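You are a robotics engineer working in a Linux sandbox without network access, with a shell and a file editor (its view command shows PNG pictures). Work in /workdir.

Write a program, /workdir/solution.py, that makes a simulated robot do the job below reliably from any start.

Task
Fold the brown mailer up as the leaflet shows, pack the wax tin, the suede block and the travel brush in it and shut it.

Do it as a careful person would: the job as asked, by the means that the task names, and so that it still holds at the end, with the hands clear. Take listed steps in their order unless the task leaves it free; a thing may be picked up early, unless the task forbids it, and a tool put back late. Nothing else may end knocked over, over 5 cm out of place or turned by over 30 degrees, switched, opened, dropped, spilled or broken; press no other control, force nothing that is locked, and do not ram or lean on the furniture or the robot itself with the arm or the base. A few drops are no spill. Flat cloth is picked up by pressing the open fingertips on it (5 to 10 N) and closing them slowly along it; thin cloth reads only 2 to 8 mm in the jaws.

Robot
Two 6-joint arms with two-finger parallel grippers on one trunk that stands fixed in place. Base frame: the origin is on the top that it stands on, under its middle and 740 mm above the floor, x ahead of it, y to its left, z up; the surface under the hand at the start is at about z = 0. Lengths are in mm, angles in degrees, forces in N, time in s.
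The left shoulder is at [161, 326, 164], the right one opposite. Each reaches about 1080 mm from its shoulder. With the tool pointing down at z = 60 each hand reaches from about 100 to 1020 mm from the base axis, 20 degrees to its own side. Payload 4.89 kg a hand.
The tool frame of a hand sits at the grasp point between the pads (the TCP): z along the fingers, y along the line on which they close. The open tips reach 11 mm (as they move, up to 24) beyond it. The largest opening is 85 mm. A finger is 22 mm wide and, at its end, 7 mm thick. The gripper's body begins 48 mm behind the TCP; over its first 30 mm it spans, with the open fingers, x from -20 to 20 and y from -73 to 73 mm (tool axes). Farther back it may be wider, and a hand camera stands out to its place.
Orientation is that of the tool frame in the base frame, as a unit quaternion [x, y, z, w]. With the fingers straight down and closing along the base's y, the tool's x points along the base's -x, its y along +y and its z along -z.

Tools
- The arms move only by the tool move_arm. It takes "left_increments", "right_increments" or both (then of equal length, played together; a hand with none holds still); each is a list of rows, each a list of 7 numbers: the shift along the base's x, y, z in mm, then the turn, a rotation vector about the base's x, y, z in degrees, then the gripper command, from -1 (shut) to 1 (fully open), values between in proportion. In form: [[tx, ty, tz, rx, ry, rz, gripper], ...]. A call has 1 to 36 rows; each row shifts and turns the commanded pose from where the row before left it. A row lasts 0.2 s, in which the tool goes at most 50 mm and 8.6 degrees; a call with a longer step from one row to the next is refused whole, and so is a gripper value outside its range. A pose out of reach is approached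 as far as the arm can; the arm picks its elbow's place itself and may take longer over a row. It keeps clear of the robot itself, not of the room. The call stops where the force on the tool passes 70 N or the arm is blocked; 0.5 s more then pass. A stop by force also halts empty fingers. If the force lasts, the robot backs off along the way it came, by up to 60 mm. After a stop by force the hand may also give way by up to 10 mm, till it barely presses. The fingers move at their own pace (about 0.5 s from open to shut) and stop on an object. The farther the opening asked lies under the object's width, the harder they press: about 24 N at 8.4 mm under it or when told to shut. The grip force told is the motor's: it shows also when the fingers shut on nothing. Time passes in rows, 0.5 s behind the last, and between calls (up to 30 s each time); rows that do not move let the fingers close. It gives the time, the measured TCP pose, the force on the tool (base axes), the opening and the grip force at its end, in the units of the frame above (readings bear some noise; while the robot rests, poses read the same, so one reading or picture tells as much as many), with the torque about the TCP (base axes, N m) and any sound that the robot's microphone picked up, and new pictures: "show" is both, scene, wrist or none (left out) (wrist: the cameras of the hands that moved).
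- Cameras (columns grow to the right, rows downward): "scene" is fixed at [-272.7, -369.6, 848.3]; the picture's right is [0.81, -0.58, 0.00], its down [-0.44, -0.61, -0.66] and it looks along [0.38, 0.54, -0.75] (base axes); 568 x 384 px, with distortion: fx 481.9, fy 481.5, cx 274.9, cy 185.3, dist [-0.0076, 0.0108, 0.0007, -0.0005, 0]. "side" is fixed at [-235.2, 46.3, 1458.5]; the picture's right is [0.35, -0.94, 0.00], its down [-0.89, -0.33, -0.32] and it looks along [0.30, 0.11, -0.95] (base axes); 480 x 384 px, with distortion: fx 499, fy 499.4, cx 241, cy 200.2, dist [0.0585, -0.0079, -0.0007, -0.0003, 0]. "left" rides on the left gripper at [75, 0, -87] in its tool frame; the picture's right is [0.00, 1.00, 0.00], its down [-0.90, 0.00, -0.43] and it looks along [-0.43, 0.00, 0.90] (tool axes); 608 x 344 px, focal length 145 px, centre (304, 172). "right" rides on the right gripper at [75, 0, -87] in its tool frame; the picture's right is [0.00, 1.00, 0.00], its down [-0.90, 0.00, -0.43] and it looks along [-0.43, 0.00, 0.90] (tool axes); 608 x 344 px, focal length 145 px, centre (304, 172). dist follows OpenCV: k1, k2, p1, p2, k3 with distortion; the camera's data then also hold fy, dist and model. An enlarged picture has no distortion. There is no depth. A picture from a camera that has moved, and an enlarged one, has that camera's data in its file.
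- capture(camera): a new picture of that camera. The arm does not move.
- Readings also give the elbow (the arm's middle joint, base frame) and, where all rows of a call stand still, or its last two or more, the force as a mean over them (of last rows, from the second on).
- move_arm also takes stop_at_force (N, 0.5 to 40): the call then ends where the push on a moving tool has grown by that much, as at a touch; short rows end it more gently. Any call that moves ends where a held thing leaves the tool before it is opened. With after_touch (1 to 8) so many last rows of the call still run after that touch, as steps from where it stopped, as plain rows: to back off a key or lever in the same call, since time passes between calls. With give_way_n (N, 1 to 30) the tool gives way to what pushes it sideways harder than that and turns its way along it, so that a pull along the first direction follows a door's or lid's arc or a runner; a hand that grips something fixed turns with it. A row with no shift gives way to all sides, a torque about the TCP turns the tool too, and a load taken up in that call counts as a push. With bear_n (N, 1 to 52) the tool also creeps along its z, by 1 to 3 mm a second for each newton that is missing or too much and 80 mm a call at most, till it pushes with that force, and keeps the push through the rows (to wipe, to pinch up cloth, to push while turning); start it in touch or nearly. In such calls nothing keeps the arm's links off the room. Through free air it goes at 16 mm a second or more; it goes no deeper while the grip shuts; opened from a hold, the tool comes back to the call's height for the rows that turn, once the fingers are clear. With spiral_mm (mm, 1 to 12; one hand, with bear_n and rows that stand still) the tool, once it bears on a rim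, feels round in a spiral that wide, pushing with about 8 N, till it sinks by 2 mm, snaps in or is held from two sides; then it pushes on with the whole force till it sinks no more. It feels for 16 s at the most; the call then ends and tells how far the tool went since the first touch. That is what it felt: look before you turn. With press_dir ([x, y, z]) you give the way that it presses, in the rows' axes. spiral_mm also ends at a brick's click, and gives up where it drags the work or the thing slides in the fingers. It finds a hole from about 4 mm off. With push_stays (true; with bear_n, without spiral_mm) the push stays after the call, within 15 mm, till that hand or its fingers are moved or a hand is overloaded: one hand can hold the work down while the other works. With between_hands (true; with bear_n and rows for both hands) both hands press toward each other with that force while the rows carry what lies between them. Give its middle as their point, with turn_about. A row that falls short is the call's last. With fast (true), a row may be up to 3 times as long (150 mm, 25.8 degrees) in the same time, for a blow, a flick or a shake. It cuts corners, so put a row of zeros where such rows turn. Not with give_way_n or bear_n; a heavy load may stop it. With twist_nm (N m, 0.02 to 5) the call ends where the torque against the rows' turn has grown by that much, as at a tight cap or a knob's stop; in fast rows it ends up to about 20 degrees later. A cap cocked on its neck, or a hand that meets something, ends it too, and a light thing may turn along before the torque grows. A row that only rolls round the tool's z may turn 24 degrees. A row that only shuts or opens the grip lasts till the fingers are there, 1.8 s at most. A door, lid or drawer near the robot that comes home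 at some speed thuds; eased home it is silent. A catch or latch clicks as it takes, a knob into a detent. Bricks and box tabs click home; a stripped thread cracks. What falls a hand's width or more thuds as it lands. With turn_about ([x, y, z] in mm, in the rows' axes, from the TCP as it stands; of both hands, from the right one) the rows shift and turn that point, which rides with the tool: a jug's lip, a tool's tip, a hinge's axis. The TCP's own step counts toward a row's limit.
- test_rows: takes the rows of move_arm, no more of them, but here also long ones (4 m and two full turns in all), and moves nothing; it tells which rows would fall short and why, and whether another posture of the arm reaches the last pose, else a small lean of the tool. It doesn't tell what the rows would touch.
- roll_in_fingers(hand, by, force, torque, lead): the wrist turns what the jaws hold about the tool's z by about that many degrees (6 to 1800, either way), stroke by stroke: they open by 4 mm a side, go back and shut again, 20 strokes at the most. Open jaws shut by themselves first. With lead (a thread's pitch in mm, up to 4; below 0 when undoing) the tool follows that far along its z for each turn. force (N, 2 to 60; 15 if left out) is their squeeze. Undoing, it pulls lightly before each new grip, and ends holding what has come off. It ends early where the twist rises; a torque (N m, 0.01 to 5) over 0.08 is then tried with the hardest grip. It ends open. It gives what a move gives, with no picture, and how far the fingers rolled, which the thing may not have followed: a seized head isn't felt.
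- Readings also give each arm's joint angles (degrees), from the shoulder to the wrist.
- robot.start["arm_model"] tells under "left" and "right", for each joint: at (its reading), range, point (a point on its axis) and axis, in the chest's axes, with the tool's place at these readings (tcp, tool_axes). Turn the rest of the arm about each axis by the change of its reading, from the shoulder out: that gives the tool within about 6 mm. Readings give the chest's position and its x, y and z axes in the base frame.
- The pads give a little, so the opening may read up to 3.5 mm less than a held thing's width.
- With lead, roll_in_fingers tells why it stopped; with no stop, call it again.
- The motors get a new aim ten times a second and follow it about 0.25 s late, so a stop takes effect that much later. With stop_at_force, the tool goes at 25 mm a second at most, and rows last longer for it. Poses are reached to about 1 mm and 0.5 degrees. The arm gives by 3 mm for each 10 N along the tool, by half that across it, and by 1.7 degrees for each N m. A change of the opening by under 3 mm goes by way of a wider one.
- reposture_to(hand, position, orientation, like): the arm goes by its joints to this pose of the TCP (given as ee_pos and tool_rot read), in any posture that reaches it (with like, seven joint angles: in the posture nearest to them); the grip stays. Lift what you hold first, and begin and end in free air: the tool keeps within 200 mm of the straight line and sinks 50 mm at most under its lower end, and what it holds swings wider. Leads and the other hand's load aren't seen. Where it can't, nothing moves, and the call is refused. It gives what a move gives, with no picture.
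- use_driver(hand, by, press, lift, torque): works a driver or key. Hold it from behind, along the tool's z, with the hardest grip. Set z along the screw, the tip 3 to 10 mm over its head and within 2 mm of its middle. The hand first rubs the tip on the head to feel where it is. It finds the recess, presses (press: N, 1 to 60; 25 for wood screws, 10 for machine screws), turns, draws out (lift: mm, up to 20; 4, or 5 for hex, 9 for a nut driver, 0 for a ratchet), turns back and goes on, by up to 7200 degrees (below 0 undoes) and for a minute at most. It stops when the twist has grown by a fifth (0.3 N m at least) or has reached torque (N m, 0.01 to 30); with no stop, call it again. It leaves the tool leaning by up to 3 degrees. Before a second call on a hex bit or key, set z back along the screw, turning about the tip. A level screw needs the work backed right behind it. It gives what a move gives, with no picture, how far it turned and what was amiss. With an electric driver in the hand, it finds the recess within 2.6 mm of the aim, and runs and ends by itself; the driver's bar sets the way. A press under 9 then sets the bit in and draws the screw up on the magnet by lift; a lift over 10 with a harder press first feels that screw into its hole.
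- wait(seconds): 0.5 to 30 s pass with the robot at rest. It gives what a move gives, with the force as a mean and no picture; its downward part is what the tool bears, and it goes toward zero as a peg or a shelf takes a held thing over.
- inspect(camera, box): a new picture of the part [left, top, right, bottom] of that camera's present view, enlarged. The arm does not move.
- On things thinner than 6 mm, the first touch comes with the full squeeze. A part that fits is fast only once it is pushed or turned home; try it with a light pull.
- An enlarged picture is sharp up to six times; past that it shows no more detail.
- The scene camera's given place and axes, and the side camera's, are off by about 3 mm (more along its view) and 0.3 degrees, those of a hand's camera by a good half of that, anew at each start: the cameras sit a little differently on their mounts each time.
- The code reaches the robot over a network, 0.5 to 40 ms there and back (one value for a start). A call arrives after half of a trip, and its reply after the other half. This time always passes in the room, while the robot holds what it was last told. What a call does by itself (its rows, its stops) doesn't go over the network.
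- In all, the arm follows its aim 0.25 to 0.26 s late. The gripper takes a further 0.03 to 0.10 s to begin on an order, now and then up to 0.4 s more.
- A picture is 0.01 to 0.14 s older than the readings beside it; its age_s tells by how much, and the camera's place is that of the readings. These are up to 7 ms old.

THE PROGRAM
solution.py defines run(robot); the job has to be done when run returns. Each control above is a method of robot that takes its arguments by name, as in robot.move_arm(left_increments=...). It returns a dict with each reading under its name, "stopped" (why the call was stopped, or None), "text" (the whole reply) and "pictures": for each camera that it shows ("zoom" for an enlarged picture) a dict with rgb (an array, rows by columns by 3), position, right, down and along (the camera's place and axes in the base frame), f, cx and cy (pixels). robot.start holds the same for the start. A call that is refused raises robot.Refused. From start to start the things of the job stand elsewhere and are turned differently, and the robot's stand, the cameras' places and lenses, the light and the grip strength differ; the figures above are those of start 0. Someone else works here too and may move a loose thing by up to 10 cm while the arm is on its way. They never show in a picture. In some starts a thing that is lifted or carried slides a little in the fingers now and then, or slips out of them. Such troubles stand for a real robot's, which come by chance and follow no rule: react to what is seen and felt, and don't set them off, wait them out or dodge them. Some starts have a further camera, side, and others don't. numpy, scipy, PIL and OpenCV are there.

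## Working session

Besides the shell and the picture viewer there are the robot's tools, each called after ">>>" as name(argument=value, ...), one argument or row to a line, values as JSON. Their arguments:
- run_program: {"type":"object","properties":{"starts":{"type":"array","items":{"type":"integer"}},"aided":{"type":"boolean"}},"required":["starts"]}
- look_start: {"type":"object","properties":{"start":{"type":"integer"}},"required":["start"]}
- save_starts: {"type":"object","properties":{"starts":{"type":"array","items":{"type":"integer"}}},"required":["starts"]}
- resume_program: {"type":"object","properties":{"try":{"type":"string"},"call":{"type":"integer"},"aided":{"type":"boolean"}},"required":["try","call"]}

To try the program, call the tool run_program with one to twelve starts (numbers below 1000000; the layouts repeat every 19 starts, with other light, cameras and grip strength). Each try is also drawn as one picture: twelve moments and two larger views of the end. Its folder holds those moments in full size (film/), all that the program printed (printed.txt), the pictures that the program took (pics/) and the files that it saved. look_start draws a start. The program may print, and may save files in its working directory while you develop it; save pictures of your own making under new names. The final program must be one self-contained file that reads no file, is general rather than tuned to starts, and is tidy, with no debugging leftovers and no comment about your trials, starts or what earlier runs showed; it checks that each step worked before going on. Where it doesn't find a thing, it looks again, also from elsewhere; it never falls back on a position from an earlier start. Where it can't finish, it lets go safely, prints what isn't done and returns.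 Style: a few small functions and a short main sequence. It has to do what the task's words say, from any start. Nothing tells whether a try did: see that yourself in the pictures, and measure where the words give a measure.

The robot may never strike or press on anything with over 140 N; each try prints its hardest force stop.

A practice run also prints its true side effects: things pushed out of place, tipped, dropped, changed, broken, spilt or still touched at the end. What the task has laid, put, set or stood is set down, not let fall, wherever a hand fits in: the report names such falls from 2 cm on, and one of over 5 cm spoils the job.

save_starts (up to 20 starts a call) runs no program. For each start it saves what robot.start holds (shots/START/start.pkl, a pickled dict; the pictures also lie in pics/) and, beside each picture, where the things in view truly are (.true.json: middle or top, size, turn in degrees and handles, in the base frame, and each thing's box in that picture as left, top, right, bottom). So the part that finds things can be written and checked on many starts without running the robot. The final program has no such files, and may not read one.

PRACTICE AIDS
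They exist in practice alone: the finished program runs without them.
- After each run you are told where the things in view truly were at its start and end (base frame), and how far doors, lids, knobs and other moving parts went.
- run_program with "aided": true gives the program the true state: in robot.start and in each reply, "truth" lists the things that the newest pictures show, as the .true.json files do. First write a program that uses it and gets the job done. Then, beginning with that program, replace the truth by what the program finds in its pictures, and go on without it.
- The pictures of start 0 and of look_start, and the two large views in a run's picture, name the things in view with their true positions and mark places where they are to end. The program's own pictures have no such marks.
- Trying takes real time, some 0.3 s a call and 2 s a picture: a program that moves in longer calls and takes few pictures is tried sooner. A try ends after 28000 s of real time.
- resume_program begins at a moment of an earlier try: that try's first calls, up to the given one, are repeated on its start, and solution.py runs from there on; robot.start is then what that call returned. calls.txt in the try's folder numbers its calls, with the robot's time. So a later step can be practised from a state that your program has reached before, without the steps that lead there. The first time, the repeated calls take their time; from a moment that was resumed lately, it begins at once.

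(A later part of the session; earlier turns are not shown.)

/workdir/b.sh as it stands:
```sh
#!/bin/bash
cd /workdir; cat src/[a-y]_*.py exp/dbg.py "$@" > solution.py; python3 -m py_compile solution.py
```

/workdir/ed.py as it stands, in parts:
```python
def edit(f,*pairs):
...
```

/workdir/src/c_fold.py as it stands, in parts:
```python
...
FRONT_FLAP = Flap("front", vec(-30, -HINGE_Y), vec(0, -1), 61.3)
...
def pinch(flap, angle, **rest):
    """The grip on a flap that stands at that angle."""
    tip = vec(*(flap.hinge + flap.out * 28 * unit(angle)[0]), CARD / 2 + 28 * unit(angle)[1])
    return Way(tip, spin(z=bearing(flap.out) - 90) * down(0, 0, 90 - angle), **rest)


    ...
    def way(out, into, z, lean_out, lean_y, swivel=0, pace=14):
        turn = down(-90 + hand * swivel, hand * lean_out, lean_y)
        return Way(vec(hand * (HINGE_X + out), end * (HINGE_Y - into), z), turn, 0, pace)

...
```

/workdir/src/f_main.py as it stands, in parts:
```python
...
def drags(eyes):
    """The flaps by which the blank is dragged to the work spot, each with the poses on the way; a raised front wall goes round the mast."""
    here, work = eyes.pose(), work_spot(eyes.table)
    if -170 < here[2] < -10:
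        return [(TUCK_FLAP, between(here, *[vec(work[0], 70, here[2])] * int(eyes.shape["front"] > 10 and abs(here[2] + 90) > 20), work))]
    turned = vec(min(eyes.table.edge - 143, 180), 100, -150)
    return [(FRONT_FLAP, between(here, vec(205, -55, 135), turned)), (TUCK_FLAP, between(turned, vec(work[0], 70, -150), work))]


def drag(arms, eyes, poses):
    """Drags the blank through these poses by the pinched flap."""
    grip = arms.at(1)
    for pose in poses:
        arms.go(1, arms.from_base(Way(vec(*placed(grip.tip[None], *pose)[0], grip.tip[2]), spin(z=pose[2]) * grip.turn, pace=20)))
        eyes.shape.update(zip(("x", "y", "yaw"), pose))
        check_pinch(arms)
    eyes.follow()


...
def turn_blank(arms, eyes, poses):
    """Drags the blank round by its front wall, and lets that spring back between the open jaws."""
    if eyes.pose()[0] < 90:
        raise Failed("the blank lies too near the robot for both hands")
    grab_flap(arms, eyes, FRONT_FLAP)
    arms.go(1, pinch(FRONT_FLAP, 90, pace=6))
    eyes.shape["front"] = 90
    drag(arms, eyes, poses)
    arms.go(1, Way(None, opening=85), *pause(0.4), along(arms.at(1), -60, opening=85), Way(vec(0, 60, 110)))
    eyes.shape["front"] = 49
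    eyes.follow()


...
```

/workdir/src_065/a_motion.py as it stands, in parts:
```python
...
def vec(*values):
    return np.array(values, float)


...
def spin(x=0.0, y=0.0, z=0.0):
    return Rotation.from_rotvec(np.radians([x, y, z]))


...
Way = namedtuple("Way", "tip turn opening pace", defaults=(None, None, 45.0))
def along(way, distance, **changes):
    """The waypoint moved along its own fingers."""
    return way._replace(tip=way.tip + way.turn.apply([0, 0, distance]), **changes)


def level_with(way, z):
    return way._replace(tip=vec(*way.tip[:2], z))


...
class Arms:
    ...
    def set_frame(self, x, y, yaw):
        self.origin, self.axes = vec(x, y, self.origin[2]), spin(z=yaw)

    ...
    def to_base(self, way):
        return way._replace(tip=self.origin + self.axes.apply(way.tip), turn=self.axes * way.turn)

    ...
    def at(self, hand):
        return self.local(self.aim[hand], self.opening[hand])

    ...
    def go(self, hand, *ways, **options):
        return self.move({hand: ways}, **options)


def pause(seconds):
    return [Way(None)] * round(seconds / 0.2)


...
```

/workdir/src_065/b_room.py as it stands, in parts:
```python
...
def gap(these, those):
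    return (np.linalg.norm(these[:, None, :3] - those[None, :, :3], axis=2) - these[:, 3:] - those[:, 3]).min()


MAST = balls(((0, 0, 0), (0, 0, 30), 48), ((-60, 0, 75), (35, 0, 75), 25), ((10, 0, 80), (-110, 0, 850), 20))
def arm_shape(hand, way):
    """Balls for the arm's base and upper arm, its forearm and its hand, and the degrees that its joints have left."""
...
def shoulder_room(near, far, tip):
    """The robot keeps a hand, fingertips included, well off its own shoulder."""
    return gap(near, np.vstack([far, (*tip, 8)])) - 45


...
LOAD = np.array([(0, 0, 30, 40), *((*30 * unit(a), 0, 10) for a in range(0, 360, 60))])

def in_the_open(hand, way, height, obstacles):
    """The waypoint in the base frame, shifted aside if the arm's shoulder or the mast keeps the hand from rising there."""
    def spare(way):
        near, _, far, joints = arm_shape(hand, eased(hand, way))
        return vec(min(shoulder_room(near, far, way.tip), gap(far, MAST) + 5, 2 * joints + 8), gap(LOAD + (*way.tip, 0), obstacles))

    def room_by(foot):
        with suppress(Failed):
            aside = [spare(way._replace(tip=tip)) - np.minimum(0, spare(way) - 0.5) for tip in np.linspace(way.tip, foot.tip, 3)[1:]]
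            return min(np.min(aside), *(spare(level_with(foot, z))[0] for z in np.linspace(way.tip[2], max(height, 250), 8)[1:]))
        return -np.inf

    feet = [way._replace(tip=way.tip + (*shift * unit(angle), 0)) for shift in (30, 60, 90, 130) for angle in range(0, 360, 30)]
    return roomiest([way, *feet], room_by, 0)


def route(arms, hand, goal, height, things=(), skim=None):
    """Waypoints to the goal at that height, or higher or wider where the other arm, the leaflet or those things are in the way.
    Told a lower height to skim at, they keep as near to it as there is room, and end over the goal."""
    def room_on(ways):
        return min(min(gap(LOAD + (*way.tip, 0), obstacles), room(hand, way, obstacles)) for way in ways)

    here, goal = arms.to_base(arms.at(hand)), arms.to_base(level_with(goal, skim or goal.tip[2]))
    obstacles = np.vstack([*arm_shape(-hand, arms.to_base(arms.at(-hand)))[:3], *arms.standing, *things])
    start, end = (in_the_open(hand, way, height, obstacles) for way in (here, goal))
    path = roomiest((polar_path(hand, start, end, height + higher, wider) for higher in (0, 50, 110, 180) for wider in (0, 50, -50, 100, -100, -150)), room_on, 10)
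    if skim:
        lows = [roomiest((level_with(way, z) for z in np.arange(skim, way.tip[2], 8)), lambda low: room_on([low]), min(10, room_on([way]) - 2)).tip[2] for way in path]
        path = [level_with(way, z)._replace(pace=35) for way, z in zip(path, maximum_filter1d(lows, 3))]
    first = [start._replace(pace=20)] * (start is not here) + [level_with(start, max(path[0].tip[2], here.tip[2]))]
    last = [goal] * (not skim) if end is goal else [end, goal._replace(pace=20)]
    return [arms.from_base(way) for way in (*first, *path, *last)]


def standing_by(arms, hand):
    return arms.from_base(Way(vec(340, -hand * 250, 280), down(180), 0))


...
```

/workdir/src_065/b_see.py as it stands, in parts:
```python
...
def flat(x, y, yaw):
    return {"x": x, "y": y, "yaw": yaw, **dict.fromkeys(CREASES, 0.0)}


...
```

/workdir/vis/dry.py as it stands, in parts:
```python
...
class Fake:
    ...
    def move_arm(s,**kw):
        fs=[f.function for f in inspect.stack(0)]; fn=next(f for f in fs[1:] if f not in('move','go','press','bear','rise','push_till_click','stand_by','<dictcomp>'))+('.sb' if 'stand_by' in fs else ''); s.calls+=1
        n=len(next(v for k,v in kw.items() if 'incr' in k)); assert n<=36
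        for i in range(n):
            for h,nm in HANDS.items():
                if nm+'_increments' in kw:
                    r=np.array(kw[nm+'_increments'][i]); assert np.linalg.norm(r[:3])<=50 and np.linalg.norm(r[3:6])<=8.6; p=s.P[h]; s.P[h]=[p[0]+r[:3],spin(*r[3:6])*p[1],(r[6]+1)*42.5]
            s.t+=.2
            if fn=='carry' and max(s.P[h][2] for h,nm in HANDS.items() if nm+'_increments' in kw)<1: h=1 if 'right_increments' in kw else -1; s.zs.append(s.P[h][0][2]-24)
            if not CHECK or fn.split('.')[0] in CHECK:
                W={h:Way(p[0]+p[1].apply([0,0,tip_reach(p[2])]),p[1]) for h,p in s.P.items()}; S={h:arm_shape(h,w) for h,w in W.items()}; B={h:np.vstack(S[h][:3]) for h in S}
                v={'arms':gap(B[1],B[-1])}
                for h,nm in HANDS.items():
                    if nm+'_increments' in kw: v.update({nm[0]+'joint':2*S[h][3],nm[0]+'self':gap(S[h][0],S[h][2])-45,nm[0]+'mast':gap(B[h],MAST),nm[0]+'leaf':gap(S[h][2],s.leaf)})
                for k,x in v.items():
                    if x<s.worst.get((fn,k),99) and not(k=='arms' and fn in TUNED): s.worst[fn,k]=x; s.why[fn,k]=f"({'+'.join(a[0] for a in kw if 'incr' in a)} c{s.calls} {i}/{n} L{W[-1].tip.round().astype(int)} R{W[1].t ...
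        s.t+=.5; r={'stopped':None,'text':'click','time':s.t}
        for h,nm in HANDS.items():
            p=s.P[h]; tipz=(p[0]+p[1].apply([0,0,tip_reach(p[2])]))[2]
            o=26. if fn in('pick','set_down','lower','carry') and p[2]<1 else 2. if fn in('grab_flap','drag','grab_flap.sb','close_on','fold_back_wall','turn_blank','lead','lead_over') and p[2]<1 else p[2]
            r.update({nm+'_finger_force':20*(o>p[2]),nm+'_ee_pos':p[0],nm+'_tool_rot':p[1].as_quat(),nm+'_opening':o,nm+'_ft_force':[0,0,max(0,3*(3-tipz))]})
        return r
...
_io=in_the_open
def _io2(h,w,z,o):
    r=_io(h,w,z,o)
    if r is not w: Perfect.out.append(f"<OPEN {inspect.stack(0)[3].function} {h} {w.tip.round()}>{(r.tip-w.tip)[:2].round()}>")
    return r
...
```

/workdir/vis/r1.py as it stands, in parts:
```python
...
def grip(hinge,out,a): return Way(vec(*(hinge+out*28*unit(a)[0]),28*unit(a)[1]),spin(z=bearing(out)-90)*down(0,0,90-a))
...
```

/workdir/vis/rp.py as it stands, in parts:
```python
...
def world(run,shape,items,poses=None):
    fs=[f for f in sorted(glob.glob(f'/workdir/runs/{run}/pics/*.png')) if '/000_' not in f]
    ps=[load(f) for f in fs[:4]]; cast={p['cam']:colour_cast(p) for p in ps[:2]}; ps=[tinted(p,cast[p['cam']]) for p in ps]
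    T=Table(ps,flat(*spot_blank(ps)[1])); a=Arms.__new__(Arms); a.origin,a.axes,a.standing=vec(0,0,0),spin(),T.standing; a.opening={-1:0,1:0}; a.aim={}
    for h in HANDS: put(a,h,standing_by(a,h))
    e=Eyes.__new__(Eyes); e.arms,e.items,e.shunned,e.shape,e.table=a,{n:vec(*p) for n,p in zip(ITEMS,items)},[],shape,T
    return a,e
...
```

View /workdir/runs/066_start643/film.png

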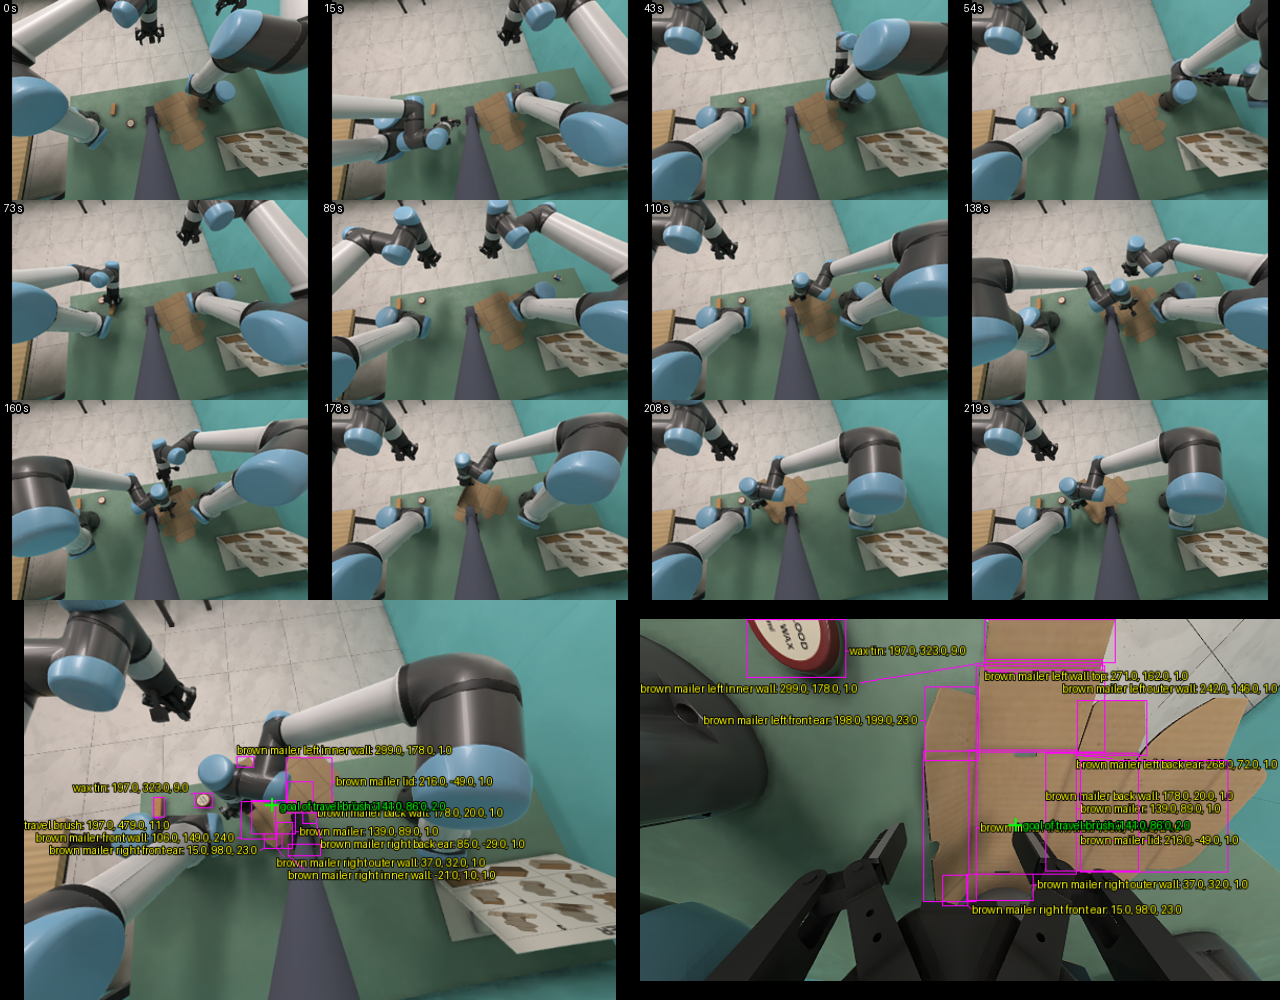

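```bash
cd /workdir && cat > /tmp/e11.py <<'EOF'
from ed import edit
edit('f_main.py',
('''    turned = vec(min(eyes.table.edge - 143, 180), 100, -150)
''','''    turned = vec(180, 100, -150) - max(0, 323 - eyes.table.edge) * vec(1, 0.2, 0)
'''),
('''    arms.go(1, Way(None, opening=85), *pause(0.4), along(arms.at(1), -60, opening=85), Way(vec(0, 60, 110)))
''','''    grip = arms.at(1)
    arms.go(1, Way(None, opening=85), *pause(0.4), Way(grip.tip + (0, 4, 35), spin(x=-16) * grip.turn, pace=12), Way(vec(0, 60, 110), grip.turn))
'''))
EOF
PYTHONPATH=. python3 /tmp/e11.py; python3 - <<'EOF'
import sys; sys.path.insert(0,'vis')
from rp import *
a,e=world('066_start643',flat(139,89,-151),[(500,500,0)]*3); L=arm_shape(-1,standing_by(a,-1))[0]
def g(w): return round(gap(arm_shape(1,a.to_base(w))[2],L))
for pose in ((130,100,210),(130,90,210),(172,99,210)):
    a.set_frame(*pose); p=pinch(FRONT_FLAP,90)
    print(pose,[g(level_with(p,z)) for z in (29,37,53,70,89)],[g(Way(p.tip+vec(0,4,35)*k,spin(x=-16*k)*p.turn)) for k in (.3,.6,1)],[g(Way((p.tip+vec(0,4,35))*(1-k)+k*vec(0,60,110),spin(x=-16*(1-k))*p.turn)) for k in (.3,.6)])
    a.set_frame(0,0,0)
EOF
```

```text
(130, 100, 210) [17, 14, 9, 7, 8] [20, 25, 37] [58, 82]
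(130, 90, 210) [24, 20, 16, 14, 15] [27, 33, 44] [66, 90]
(172, 99, 210) [49, 47, 43, 42, 43] [53, 58, 69] [88, 109]
```

```bash
cd /workdir && cat > /tmp/e12.py <<'EOF'
from ed import edit
edit('b_room.py',
('''def in_the_open(hand, way, height, obstacles):
    """The waypoint in the base frame, shifted aside if the arm's shoulder or the mast keeps the hand from rising there."""''',
'''def in_the_open(hand, way, height, other_shoulder, obstacles):
    """The waypoint in the base frame, shifted aside if a shoulder or the mast keeps the hand from rising there."""'''),
('''        return vec(min(shoulder_room(near, far, way.tip), gap(far, MAST) + 5, 2 * joints + 8), gap(LOAD + (*way.tip, 0), obstacles))
''','''        body = min(shoulder_room(near, far, way.tip), gap(far, other_shoulder) - 13, gap(far, MAST) + 5, 2 * joints + 8)
        return vec(body, gap(LOAD + (*way.tip, 0), obstacles))
'''),
('''    obstacles = np.vstack([*arm_shape(-hand, arms.to_base(arms.at(-hand)))[:3], *arms.standing, *things])
    start, end = (in_the_open(hand, way, height, obstacles) for way in (here, goal))
''','''    other = arm_shape(-hand, arms.to_base(arms.at(-hand)))
    obstacles = np.vstack([*other[:3], *arms.standing, *things])
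    start, end = (in_the_open(hand, way, height, other[0], obstacles) for way in (here, goal))
'''))
EOF
PYTHONPATH=. python3 /tmp/e12.py; cd vis; sed -i "s/v={'arms':gap(B\[1\],B\[-1\])}/v={'arms':gap(B[1],B[-1])-12,'sh':min(gap(S[h][2],np.vstack(S[-h][:2])) for h in S)-22}/" dry.py; python3 dry.py all 2>&1 | sed -E 's/ (tin|block|brush)[-0-9]+\/[-0-9]+(>[-0-9,]+)?//g; s/\([lr+]+ c[^)]*\)//g' | cut -c1-400; grep -h -o -E "[a-z_]+:[0-9]+<[a-z_]+ .*(other arm|robot's body)" ../runs/06[1-5]*/log.txt | sed -E 's/ [LR]\[.*(other arm|robot.s body)/ \1/' | sort | uniq -c
```

```text
multiprocessing.pool.RemoteTraceback: 
"""
Traceback (most recent call last):
  File "/workdir/vis/dry.py", line 65, in one
    R=Fake(k); R.k=k; Perfect.out=[]; common.Eyes=Perfect; t=time.time(); common.print=lambda *a:Perfect.out.append('' if 'folded' in a[0] else str(a)); run(R)
                                                                                                                                                         ~~~^^^
  File "/workdir/src/f_main.py", line 180, in run
    to_do[name](arms, eyes)
    ~~~~~~~~~~~^^^^^^^^^^^^
  File "/workdir/src/f_main.py", line 145, in fold_tray
    eyes.survey()
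    ~~~~~~~~~~~^^
  File "/workdir/vis/dry.py", line 43, in survey
    R=s.arms.robot; s.overview(VIEWS[0]); s.shape=flat(*R.L['box']); s.follow(); s.items={n:vec(*R.L[k]) for n,k in zip(ITEMS,('tin','block','brush'))}; s.items['wax tin'][2]=0
                    ~~~~~~~~~~^^^^^^^^^^
  File "/workdir/src/b_track.py", line 50, in overview
    arms.move({h: route(arms, h, arms.from_base(Way(vec(x, -h * y, z), down(180, lean), 0)), 330) for h in HANDS})
                  ~~~~~^^^^^^^^^^^^^^^^^^^^^^^^^^^^^^^^^^^^^^^^^^^^^^^^^^^^^^^^^^^^^^^^^^^^^^^^^^
  File "/workdir/src/b_room.py", line 119, in route
    start, end = (in_the_open(hand, way, height, other[0], obstacles) for way in (here, goal))
    ^^^^^^^^^^
  File "/workdir/src/b_room.py", line 119, in <genexpr>
    start, end = (in_the_open(hand, way, height, other[0], obstacles) for way in (here, goal))
                  ~~~~~~~~~~~^^^^^^^^^^^^^^^^^^^^^^^^^^^^^^^^^^^^^^^^
TypeError: _io2() takes 4 positional arguments but 5 were given
"""

The above exception was the direct cause of the following exception:

Traceback (most recent call last):
  File "/workdir/vis/dry.py", line 69, in <module>
    for o in Pool(2).imap(one,range(19) if sys.argv[1]=='all' else map(int,sys.argv[1].split(','))): print(o)
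             ~~~~~~~~~~~~^^^^^^^^^^^^^^^^^^^^^^^^^^^^^^^^^^^^^^^^^^^^^^^^^^^^^^^^^^^^^^^^^^^^^^^^^^
TypeError: _io2() takes 4 positional arguments but 5 were given
      1 fold_front_wall:998<fold lF[-6 -5 37] robot's body
      8 let_go:202<transfer robot's body
      1 overview:661<look_over robot's body
     10 pick:1209<transfer robot's body
      1 pick:1209<transfer stopped in row 19 (left hand): the arm was blocked (arm near the robot's body
      1 pick:1209<transfer stopped in row 30 (left hand): the arm was blocked (arm near the robot's body
     10 stand_by:318<grab_raised_tuck robot's body
     10 stand_by:318<slide_blank robot's body
```

```bash
cd /workdir/vis; sed -i 's/def _io2(h,w,z,o):/def _io2(h,w,z,*o):/; s/r=_io(h,w,z,o)/r=_io(h,w,z,*o)/' dry.py; python3 dry.py all 2>&1 | sed -E 's/ (tin|block|brush)[-0-9]+\/[-0-9]+(>[-0-9,]+)?//g; s/\([lr+]+ c[^)]*\)//g' | cut -c1-400
```

```text
0 z[92  3 25  0  0  0] t537 c8  ! 
1 z[104   3  25   0   0   0] t541 c10  ! 
2 z[86  8 29  0 22  0] t537 c8  ! 
3 z[166   3  25   0   0   0] t559 c7  ! 
4 z[91  5 25  0  0  0] t538 c7  ! 
5 z[78  3 25  0  0  0] t533 c7  ! 
6 z[108   3  25   0   0   0] t540 c8  ! 
7 z[146   9  25   0   0   0] t562 c8  ! fold_wing:lleaf=-7
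8 z[118  14  25   0   0   0] t529 c11  ! 
9 z[142  18  25   0   0   0] t553 c8 <OPEN carry -1 [160. 335.  25.]>[30.  0.]>  ! fold_wing:lleaf=-1
10 z[110   3  25   0   0   0] t546 c7  ! 
11 z[237   3  23   0   0   0] t642 c9  ! 
12 z[75 16 44  7 17 13] t548 c10  ! 
13 z[116   3  25   0   0   0] t546 c7  ! 
14 z[115   3  23   0   0   0] t608 c10  ! 
15 z[155   8  23   0   0   0] t620 c12  ! 
16 z[222  29  35   0   0   0] t729 c12 <OPEN pick 1 [ 189. -365.   69.]>[30.  0.]> <OPEN carry 1 [ 179. -364.   26.]>[30.  0.]>  ! grab_flap:arms=-4 turn_blank:sh=-2 lead_over:lmast=-1 crease_tuck:lmast=-3
17 z[117   3  25   0   0   0] t523 c6  ! sweep_ear:lleaf=-4
18 z[119   3  25   0   0   0] t546 c8  ! 
```

```bash
cd /workdir && rm -rf src_067 && cp -r src src_067 && ./b.sh
```

```text
(no output)
```

>>> run_program(
  starts=[2000,2001,2002,2003,2004,2005,2006,2007,2008,2009,2010,2011],
)

```text
start 2000: the program ran to its end; ended at 624 s after 346 calls; force stops 1, the hardest at 70 N; side effects: none; picture: runs/067_start2000/film.png
truly, at the start (base frame, mm): brown mailer middle [108.0, 169.0, 1.0], turned -99.0 degrees; wax tin middle [139.0, -119.0, 9.0], turned 87.0 degrees; brown mailer inside top [112.0, 168.0, 2.0], turned -99.0 degrees; suede block middle [280.0, 325.0, 8.0], turned 92.0 degrees; travel brush middle [302.0, -36.0, 11.0], turned -74.0 degrees; mailer leaflet middle [477.0, 597.0, 133.0], turned -73.0 degrees; brown mailer tuck flap middle [338.0, 131.0, 1.0], turned to -0.0 degrees (shut 90.0, open 0.0); brown mailer lid middle [264.0, 143.0, 1.0], turned to -0.0 degrees (shut 90.0, open 0.0); brown mailer right lid wing middle [248.0, 44.0, 1.0], turned to 0.0 degrees (shut 90.0, open 0.0); brown mailer left lid wing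 middle [281.0, 242.0, 1.0], turned to 0.0 degrees (shut 90.0, open 0.0); brown mailer back wall middle [187.0, 156.0, 1.0], turned to -0.0 degrees (shut 90.0, open 0.0); brown mailer right back ear middle [168.0, 53.0, 1.0], turned to 0.0 degrees (shut 90.0, open 0.0); brown mailer left back ear middle [202.0, 259.0, 1.0], turned to 0.0 degrees (shut 90.0, open 0.0)
truly, at the end (base frame, mm): brown mailer middle [229.0, -13.0, 1.0], turned -91.0 degrees; wax tin middle [212.0, -39.0, 11.0], turned -7.0 degrees; brown mailer inside top [233.0, -13.0, 2.0], turned -91.0 degrees; suede block middle [260.0, -28.0, 10.0], turned 90.0 degrees; travel brush middle [234.0, 17.0, 13.0], turned 178.0 degrees; brown mailer right wall top middle [227.0, -97.0, 63.0], turned to 83.3 degrees (shut 90.0, open 0.0); brown mailer left wall top middle [232.0, 71.0, 63.0], turned to 85.3 degrees (shut 90.0, open 0.0); brown mailer right back ear middle [255.0, -98.0, 31.0], turned to 89.4 degrees (shut 90.0, open 0.0); brown mailer left back ear middle [260.0, 70.0, 31.0], turned to 89.4 degrees (shut 90.0, open 0.0); brown mailer right lid wing middle [230.0, -90.0, 40.0], turned to 92.3 degrees (shut 90.0, open 0.0); brown mailer left lid wing middle [234.0, 63.0, 40.0], turned to 92.2 degrees (shut 90.0, open 0.0); brown mailer right outer wall middle [227.0, -99.0, 32.0], turned to 89.6 degrees (shut 90.0, open 0.0); brown mailer left outer wall middle [232.0, 73.0, 32.0], turned to 89.6 degrees (shut 90.0, open 0.0); brown mailer right inner wall middle [227.0, -94.0, 33.0], turned to 95.9 degrees (shut 90.0, open 0.0); brown mailer left inner wall middle [232.0, 68.0, 33.0], turned to 94.0 degrees (shut 90.0, open 0.0); brown mailer left front ear middle [203.0, 71.0, 31.0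], turned to 89.4 degrees (shut 90.0, open 0.0)
truly, parts that move: brown mailer tuck flap turns from 90 (shut) to 0 (open) degrees: -0 at the start, -0 to 109.8 on the way, 87.7 at the end; brown mailer lid turns from 90 (shut) to 0 (open) degrees: -0 at the start, -73.3 to 91.7 on the way, 91.6 at the end; brown mailer right lid wing turns from 90 (shut) to 0 (open) degrees: 0 at the start, 0 to 172 on the way, 92.3 at the end; brown mailer left lid wing turns from 90 (shut) to 0 (open) degrees: 0 at the start, 0 to 172 on the way, 92.2 at the end; brown mailer back wall turns from 90 (shut) to 0 (open) degrees: -0 at the start, -0.1 to 148.2 on the way, 88.9 at the end; brown mailer right back ear turns from 90 (shut) to 0 (open) degrees: 0 at the start, -24.8 to 146.6 on the way, 89.4 at the end; brown mailer left back ear turns from 90 (shut) to 0 (open) degrees: 0 at the start, -24.8 to 146 on the way, 89.4 at the end; brown mailer left outer wall turns from 90 (shut) to 0 (open) degrees: -0 at the start, -0 to 90.4 on the way, 89.6 at the end
The mailer is folded, packed and shut.

start 2001: the program ran to its end; ended at 686 s after 371 calls; force stops 0; side effects: none; picture: runs/067_start2001/film.png
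truly, at the start (base frame, mm): brown mailer middle [163.0, -5.0, 1.0], turned -83.0 degrees; wax tin middle [376.0, -194.0, 9.0], turned -117.0 degrees; brown mailer inside top [167.0, -5.0, 2.0], turned -83.0 degrees; suede block middle [61.0, 273.0, 8.0], turned -143.0 degrees; travel brush middle [38.0, -258.0, 11.0], turned -72.0 degrees; brown mailer tuck flap middle [395.0, 24.0, 1.0], turned to -0.0 degrees (shut 90.0, open 0.0); brown mailer left lid wing middle [308.0, 114.0, 1.0], turned to 0.0 degrees (shut 90.0, open 0.0); mailer leaflet middle [452.0, 511.0, 133.0], turned -88.0 degrees; brown mailer right lid wing middle [333.0, -86.0, 1.0], turned to 0.0 degrees (shut 90.0, open 0.0); brown mailer lid middle [320.0, 14.0, 1.0], turned to -0.0 degrees (shut 90.0, open 0.0)
truly, at the end (base frame, mm): brown mailer middle [241.0, -21.0, 1.0], turned -92.0 degrees; wax tin middle [226.0, -51.0, 11.0], turned 150.0 degrees; brown mailer inside top [245.0, -21.0, 2.0], turned -92.0 degrees; suede block middle [270.0, -38.0, 10.0], turned 89.0 degrees; travel brush middle [242.0, 9.0, 13.0], turned 179.0 degrees; brown mailer left wall top middle [244.0, 63.0, 63.0], turned to 85.2 degrees (shut 90.0, open 0.0); brown mailer right wall top middle [239.0, -105.0, 63.0], turned to 93.8 degrees (shut 90.0, open 0.0); brown mailer left back ear middle [271.0, 62.0, 30.0], turned to 89.4 degrees (shut 90.0, open 0.0); brown mailer right back ear middle [266.0, -105.0, 30.0], turned to 89.4 degrees (shut 90.0, open 0.0); brown mailer left lid wing middle [244.0, 55.0, 39.0], turned to 93.0 degrees (shut 90.0, open 0.0); brown mailer right lid wing middle [239.0, -97.0, 39.0], turned to 92.8 degrees (shut 90.0, open 0.0); brown mailer left outer wall middle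 [244.0, 65.0, 32.0], turned to 89.6 degrees (shut 90.0, open 0.0); brown mailer left inner wall middle [244.0, 60.0, 33.0], turned to 94.1 degrees (shut 90.0, open 0.0); brown mailer right outer wall middle [239.0, -107.0, 32.0], turned to 89.6 degrees (shut 90.0, open 0.0); brown mailer right inner wall middle [239.0, -102.0, 32.0], turned to 85.5 degrees (shut 90.0, open 0.0); brown mailer left front ear middle [216.0, 64.0, 30.0], turned to 89.4 degrees (shut 90.0, open 0.0)
truly, parts that move: brown mailer tuck flap turns from 90 (shut) to 0 (open) degrees: -0 at the start, -0 to 109.6 on the way, 88.7 at the end; brown mailer left lid wing turns from 90 (shut) to 0 (open) degrees: 0 at the start, 0 to 172 on the way, 93 at the end; brown mailer right lid wing turns from 90 (shut) to 0 (open) degrees: 0 at the start, 0 to 172 on the way, 92.8 at the end; brown mailer lid turns from 90 (shut) to 0 (open) degrees: -0 at the start, -72.3 to 90.9 on the way, 90.9 at the end; brown mailer right back ear turns from 90 (shut) to 0 (open) degrees: 0 at the start, -24.2 to 148.2 on the way, 89.4 at the end; brown mailer left back ear turns from 90 (shut) to 0 (open) degrees: 0 at the start, -24.2 to 150.4 on the way, 89.4 at the end; brown mailer right wall top turns from 90 (shut) to 0 (open) degrees: -0 at the start, -0 to 95.7 on the way, 93.8 at the end; brown mailer right inner wall turns from 90 (shut) to 0 (open) degrees: -0 at the start, -0.2 to 125.1 on the way, 85.5 at the end
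The mailer is folded, packed and shut.

start 2002: the program ran to its end; ended at 590 s after 313 calls; force stops 0; side effects: none; picture: runs/067_start2002/film.png
truly, at the start (base frame, mm): brown mailer middle [145.0, 49.0, 1.0], turned -99.0 degrees; wax tin middle [158.0, -215.0, 9.0], turned 175.0 degrees; brown mailer inside top [149.0, 48.0, 2.0], turned -99.0 degrees; suede block middle [83.0, 279.0, 8.0], turned 0.0 degrees; travel brush middle [4.0, -167.0, 11.0], turned 9.0 degrees; mailer leaflet middle [500.0, 378.0, 133.0], turned -103.0 degrees; brown mailer right lid wing middle [286.0, -75.0, 1.0], turned to 0.0 degrees (shut 90.0, open 0.0); brown mailer tuck flap middle [375.0, 12.0, 1.0], turned to -0.0 degrees (shut 90.0, open 0.0); brown mailer lid middle [301.0, 24.0, 1.0], turned to -0.0 degrees (shut 90.0, open 0.0)
truly, at the end (base frame, mm): brown mailer middle [249.0, -21.0, 1.0], turned -86.0 degrees; wax tin middle [236.0, -48.0, 11.0], turned -94.0 degrees; brown mailer inside top [253.0, -21.0, 2.0], turned -86.0 degrees; suede block middle [280.0, -34.0, 10.0], turned -85.0 degrees; travel brush middle [249.0, 12.0, 13.0], turned 3.0 degrees; brown mailer right wall top middle [254.0, -104.0, 63.0], turned to 85.2 degrees (shut 90.0, open 0.0); brown mailer left wall top middle [243.0, 63.0, 63.0], turned to 85.6 degrees (shut 90.0, open 0.0); brown mailer right back ear middle [282.0, -102.0, 31.0], turned to 89.4 degrees (shut 90.0, open 0.0); brown mailer left back ear middle [271.0, 64.0, 31.0], turned to 89.4 degrees (shut 90.0, open 0.0); brown mailer right lid wing middle [257.0, -97.0, 38.0], turned to 92.5 degrees (shut 90.0, open 0.0); brown mailer left lid wing middle [247.0, 56.0, 38.0], turned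 to 92.9 degrees (shut 90.0, open 0.0); brown mailer right outer wall middle [254.0, -107.0, 32.0], turned to 89.6 degrees (shut 90.0, open 0.0); brown mailer left outer wall middle [243.0, 65.0, 32.0], turned to 89.6 degrees (shut 90.0, open 0.0); brown mailer right inner wall middle [254.0, -102.0, 33.0], turned to 94.1 degrees (shut 90.0, open 0.0); brown mailer left inner wall middle [243.0, 60.0, 33.0], turned to 93.7 degrees (shut 90.0, open 0.0); brown mailer right front ear middle [226.0, -106.0, 31.0], turned to 89.4 degrees (shut 90.0, open 0.0)
truly, parts that move: brown mailer right lid wing turns from 90 (shut) to 0 (open) degrees: 0 at the start, 0 to 172 on the way, 92.5 at the end; brown mailer tuck flap turns from 90 (shut) to 0 (open) degrees: -0 at the start, -0 to 110.4 on the way, 85.6 at the end; brown mailer lid turns from 90 (shut) to 0 (open) degrees: -0 at the start, -76.3 to 94.2 on the way, 93.7 at the end; brown mailer left back ear turns from 90 (shut) to 0 (open) degrees: 0 at the start, -27.7 to 148.5 on the way, 89.4 at the end; brown mailer left lid wing turns from 90 (shut) to 0 (open) degrees: 0 at the start, 0 to 172 on the way, 92.9 at the end; brown mailer right back ear turns from 90 (shut) to 0 (open) degrees: 0 at the start, -27.7 to 151.9 on the way, 89.4 at the end; brown mailer left outer wall turns from 90 (shut) to 0 (open) degrees: -0 at the start, -0 to 90.4 on the way, 89.6 at the end; brown mailer left wall top turns from 90 (shut) to 0 (open) degrees: -0 at the start, -0 to 88.5 on the way, 85.6 at the end
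The mailer is folded, packed and shut.

start 2003: the program ran to its end; ended at 569 s after 302 calls; force stops 0; side effects: none; picture: runs/067_start2003/film.png
truly, at the start (base frame, mm): brown mailer middle [98.0, -184.0, 1.0], turned -65.0 degrees; wax tin middle [195.0, -340.0, 11.0], turned -7.0 degrees; brown mailer inside top [101.0, -182.0, 2.0], turned -65.0 degrees; suede block middle [241.0, 96.0, 8.0], turned 160.0 degrees; travel brush middle [358.0, -335.0, 11.0], turned 175.0 degrees; brown mailer tuck flap middle [310.0, -87.0, 1.0], turned to -0.0 degrees (shut 90.0, open 0.0); mailer leaflet middle [521.0, 217.0, 133.0], turned -77.0 degrees; brown mailer right lid wing middle [284.0, -209.0, 1.0], turned to 0.0 degrees (shut 90.0, open 0.0); brown mailer lid middle [241.0, -118.0, 1.0], turned to -0.0 degrees (shut 90.0, open 0.0); brown mailer left lid wing middle [200.0, -26.0, 1.0], turned to 0.0 degrees (shut 90.0, open 0.0); brown mailer back wall middle [170.0, -151.0, 1.0], turned to 0.0 degrees (shut 90.0, open 0.0); brown mailer right back ear middle [212.0, -246.0, 1.0], turned to 0.0 degrees (shut 90.0, open 0.0); brown mailer left back ear middle [125.0, -56.0, 1.0], turned to 0.0 degrees (shut 90.0, open 0.0)
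truly, at the end (base frame, mm): brown mailer middle [230.0, -20.0, 1.0], turned -86.0 degrees; brown mailer inside top [234.0, -20.0, 2.0], turned -86.0 degrees; suede block middle [259.0, -31.0, 10.0], turned 94.0 degrees; brown mailer right wall top middle [236.0, -104.0, 63.0], turned to 83.8 degrees (shut 90.0, open 0.0); brown mailer left wall top middle [224.0, 63.0, 63.0], turned to 84.6 degrees (shut 90.0, open 0.0); brown mailer right back ear middle [263.0, -102.0, 30.0], turned to 89.4 degrees (shut 90.0, open 0.0); brown mailer left back ear middle [252.0, 65.0, 30.0], turned to 89.4 degrees (shut 90.0, open 0.0); brown mailer right lid wing middle [237.0, -97.0, 39.0], turned to 92.3 degrees (shut 90.0, open 0.0); brown mailer left lid wing middle [226.0, 56.0, 39.0], turned to 92.4 degrees (shut 90.0, open 0.0); brown mailer right outer wall middle [236.0, -106.0, 32.0], turned to 89.6 degrees (shut 90.0, open 0.0); brown mailer right inner wall middle [235.0, -101.0, 33.0], turned to 95.5 degrees (shut 90.0, open 0.0); brown mailer left outer wall middle [224.0, 65.0, 32.0], turned to 89.6 degrees (shut 90.0, open 0.0); brown mailer left inner wall middle [224.0, 60.0, 33.0], turned to 94.7 degrees (shut 90.0, open 0.0); brown mailer right front ear middle [208.0, -106.0, 30.0], turned to 89.4 degrees (shut 90.0, open 0.0); brown mailer left front ear middle [196.0, 61.0, 30.0], turned to 89.4 degrees (shut 90.0, open 0.0); brown mailer lid middle [231.0, -20.0, 62.0], turned to 91.7 degrees (shut 90.0, open 0.0)
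truly, parts that move: brown mailer tuck flap turns from 90 (shut) to 0 (open) degrees: -0 at the start, -0 to 107.9 on the way, 87.8 at the end; brown mailer right lid wing turns from 90 (shut) to 0 (open) degrees: 0 at the start, 0 to 172 on the way, 92.3 at the end; brown mailer lid turns from 90 (shut) to 0 (open) degrees: -0 at the start, -73.9 to 92.8 on the way, 91.7 at the end; brown mailer left lid wing turns from 90 (shut) to 0 (open) degrees: 0 at the start, 0 to 172 on the way, 92.4 at the end; brown mailer back wall turns from 90 (shut) to 0 (open) degrees: 0 at the start, -0.1 to 149.1 on the way, 89.5 at the end; brown mailer right back ear turns from 90 (shut) to 0 (open) degrees: 0 at the start, -27.5 to 150.6 on the way, 89.4 at the end; brown mailer left back ear turns from 90 (shut) to 0 (open) degrees: 0 at the start, -27.5 to 147.3 on the way, 89.4 at the end; brown mailer right outer wall turns from 90 (shut) to 0 (open) degrees: -0 at the start, -0 to 90.4 on the way, 89.6 at the end
The mailer is folded, packed and shut.

start 2004: the program ran to its end; ended at 636 s after 338 calls; force stops 0; side effects: none; picture: runs/067_start2004/film.png
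truly, at the start (base frame, mm): brown mailer middle [154.0, -21.0, 1.0], turned -60.0 degrees; wax tin middle [171.0, -174.0, 11.0], turned 70.0 degrees; brown mailer inside top [157.0, -19.0, 2.0], turned -60.0 degrees; suede block middle [160.0, 335.0, 8.0], turned -14.0 degrees; travel brush middle [172.0, -293.0, 11.0], turned 63.0 degrees; brown mailer tuck flap middle [355.0, 97.0, 1.0], turned to -0.0 degrees (shut 90.0, open 0.0); brown mailer right lid wing middle [341.0, -27.0, 1.0], turned to 0.0 degrees (shut 90.0, open 0.0); mailer leaflet middle [487.0, 422.0, 133.0], turned -104.0 degrees; brown mailer lid middle [290.0, 59.0, 1.0], turned to -0.0 degrees (shut 90.0, open 0.0)
truly, at the end (base frame, mm): brown mailer middle [245.0, -19.0, 1.0], turned -88.0 degrees; wax tin middle [230.0, -46.0, 11.0], turned 157.0 degrees; brown mailer inside top [249.0, -19.0, 2.0], turned -88.0 degrees; suede block middle [279.0, -33.0, 10.0], turned -87.0 degrees; travel brush middle [249.0, 12.0, 13.0], turned 1.0 degrees; brown mailer left wall top middle [242.0, 65.0, 63.0], turned to 87.5 degrees (shut 90.0, open 0.0); brown mailer right wall top middle [248.0, -103.0, 63.0], turned to 84.8 degrees (shut 90.0, open 0.0); brown mailer left back ear middle [270.0, 65.0, 31.0], turned to 89.4 degrees (shut 90.0, open 0.0); brown mailer right back ear middle [276.0, -102.0, 31.0], turned to 89.4 degrees (shut 90.0, open 0.0); brown mailer left lid wing middle [245.0, 57.0, 38.0], turned to 92.9 degrees (shut 90.0, open 0.0); brown mailer right lid wing middle [251.0, -96.0, 38.0], turned to 92.1 degrees (shut 90.0, open 0.0); brown mailer left outer wall middle [242.0, 67.0, 32.0], turned to 89.6 degrees (shut 90.0, open 0.0); brown mailer left inner wall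 middle [243.0, 62.0, 33.0], turned to 91.9 degrees (shut 90.0, open 0.0); brown mailer right outer wall middle [249.0, -105.0, 32.0], turned to 89.6 degrees (shut 90.0, open 0.0); brown mailer right inner wall middle [248.0, -100.0, 33.0], turned to 94.5 degrees (shut 90.0, open 0.0); brown mailer left front ear middle [214.0, 63.0, 31.0], turned to 89.4 degrees (shut 90.0, open 0.0)
truly, parts that move: brown mailer tuck flap turns from 90 (shut) to 0 (open) degrees: -0 at the start, -0 to 108.7 on the way, 86 at the end; brown mailer right lid wing turns from 90 (shut) to 0 (open) degrees: 0 at the start, 0 to 172 on the way, 92.1 at the end; brown mailer lid turns from 90 (shut) to 0 (open) degrees: -0 at the start, -76.5 to 93.4 on the way, 93.3 at the end; brown mailer right inner wall turns from 90 (shut) to 0 (open) degrees: 0 at the start, 0 to 125.3 on the way, 94.5 at the end; brown mailer left lid wing turns from 90 (shut) to 0 (open) degrees: 0 at the start, 0 to 172 on the way, 92.9 at the end; brown mailer right wall top turns from 90 (shut) to 0 (open) degrees: 0 at the start, -0.1 to 89 on the way, 84.8 at the end; brown mailer right outer wall turns from 90 (shut) to 0 (open) degrees: -0 at the start, -0.1 to 90.4 on the way, 89.6 at the end; brown mailer right back ear turns from 90 (shut) to 0 (open) degrees: 0 at the start, -27.7 to 148 on the way, 89.4 at the end
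The mailer is folded, packed and shut.

start 2005: the program ran to its end; ended at 589 s after 315 calls; force stops 0; side effects: none; picture: runs/067_start2005/film.png
truly, at the start (base frame, mm): brown mailer middle [200.0, 42.0, 1.0], turned -90.0 degrees; wax tin middle [120.0, -162.0, 9.0], turned -101.0 degrees; brown mailer inside top [204.0, 42.0, 2.0], turned -90.0 degrees; suede block middle [181.0, 374.0, 8.0], turned 127.0 degrees; travel brush middle [28.0, -180.0, 11.0], turned -127.0 degrees; mailer leaflet middle [475.0, 472.0, 133.0], turned -90.0 degrees; brown mailer right lid wing middle [358.0, -58.0, 1.0], turned to 0.0 degrees (shut 90.0, open 0.0); brown mailer tuck flap middle [433.0, 42.0, 1.0], turned to -0.0 degrees (shut 90.0, open 0.0); brown mailer lid middle [358.0, 42.0, 1.0], turned to -0.0 degrees (shut 90.0, open 0.0); brown mailer right back ear middle [277.0, -62.0, 1.0], turned to 0.0 degrees (shut 90.0, open 0.0); brown mailer back wall middle [279.0, 42.0, 1.0], turned to -0.0 degrees (shut 90.0, open 0.0); brown mailer right inner wall middle [200.0, -141.0, 1.0], turned to -0.0 degrees (shut 90.0, open 0.0); brown mailer right wall top middle [200.0, -108.0, 1.0], turned to -0.0 degrees (shut 90.0, open 0.0); brown mailer left lid wing middle [358.0, 143.0, 1.0], turned to 0.0 degrees (shut 90.0, open 0.0); brown mailer right outer wall middle [200.0, -75.0, 1.0], turned to -0.0 degrees (shut 90.0, open 0.0)
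truly, at the end (base frame, mm): brown mailer middle [257.0, -24.0, 1.0], turned -88.0 degrees; suede block middle [291.0, -41.0, 10.0], turned -88.0 degrees; travel brush middle [260.0, 6.0, 13.0], turned -180.0 degrees; brown mailer left wall top middle [254.0, 59.0, 63.0], turned to 85.0 degrees (shut 90.0, open 0.0); brown mailer right wall top middle [259.0, -108.0, 63.0], turned to 85.8 degrees (shut 90.0, open 0.0); brown mailer left back ear middle [281.0, 60.0, 30.0], turned to 89.4 degrees (shut 90.0, open 0.0); brown mailer left lid wing middle [255.0, 52.0, 38.0], turned to 93.0 degrees (shut 90.0, open 0.0); brown mailer right lid wing middle [260.0, -101.0, 38.0], turned to 92.8 degrees (shut 90.0, open 0.0); brown mailer left outer wall middle [254.0, 62.0, 32.0], turned to 89.6 degrees (shut 90.0, open 0.0); brown mailer left inner wall middle [254.0, 56.0, 33.0], turned to 94.4 degrees (shut 90.0, open 0.0); brown mailer right outer wall middle [259.0, -110.0, 32.0], turned to 89.6 degrees (shut 90.0, open 0.0); brown mailer right inner wall middle [259.0, -105.0, 33.0], turned to 93.5 degrees (shut 90.0, open 0.0); brown mailer left front ear middle [226.0, 58.0, 31.0], turned to 89.4 degrees (shut 90.0, open 0.0); brown mailer lid middle [257.0, -24.0, 61.0], turned to 92.0 degrees (shut 90.0, open 0.0); brown mailer back wall middle [305.0, -23.0, 32.0], turned to 90.3 degrees (shut 90.0, open 0.0); brown mailer tuck flap middle [210.0, -26.0, 31.0], turned to 87.5 degrees (shut 90.0, open 0.0)
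truly, parts that move: brown mailer right lid wing turns from 90 (shut) to 0 (open) degrees: 0 at the start, 0 to 172 on the way, 92.8 at the end; brown mailer tuck flap turns from 90 (shut) to 0 (open) degrees: -0 at the start, -0 to 110 on the way, 87.5 at the end; brown mailer lid turns from 90 (shut) to 0 (open) degrees: -0 at the start, -75.9 to 92 on the way, 92 at the end; brown mailer right back ear turns from 90 (shut) to 0 (open) degrees: 0 at the start, -27.7 to 149.6 on the way, 89.4 at the end; brown mailer back wall turns from 90 (shut) to 0 (open) degrees: -0 at the start, -0.1 to 149.4 on the way, 90.3 at the end; brown mailer right inner wall turns from 90 (shut) to 0 (open) degrees: -0 at the start, -0 to 124.9 on the way, 93.5 at the end; brown mailer right wall top turns from 90 (shut) to 0 (open) degrees: -0 at the start, -0 to 88.2 on the way, 85.8 at the end; brown mailer left lid wing turns from 90 (shut) to 0 (open) degrees: 0 at the start, 0 to 172 on the way, 93 at the end
The mailer is folded, packed and shut.

start 2006: the program ran to its end; ended at 672 s after 366 calls; force stops 0; side effects: none; picture: runs/067_start2006/film.png
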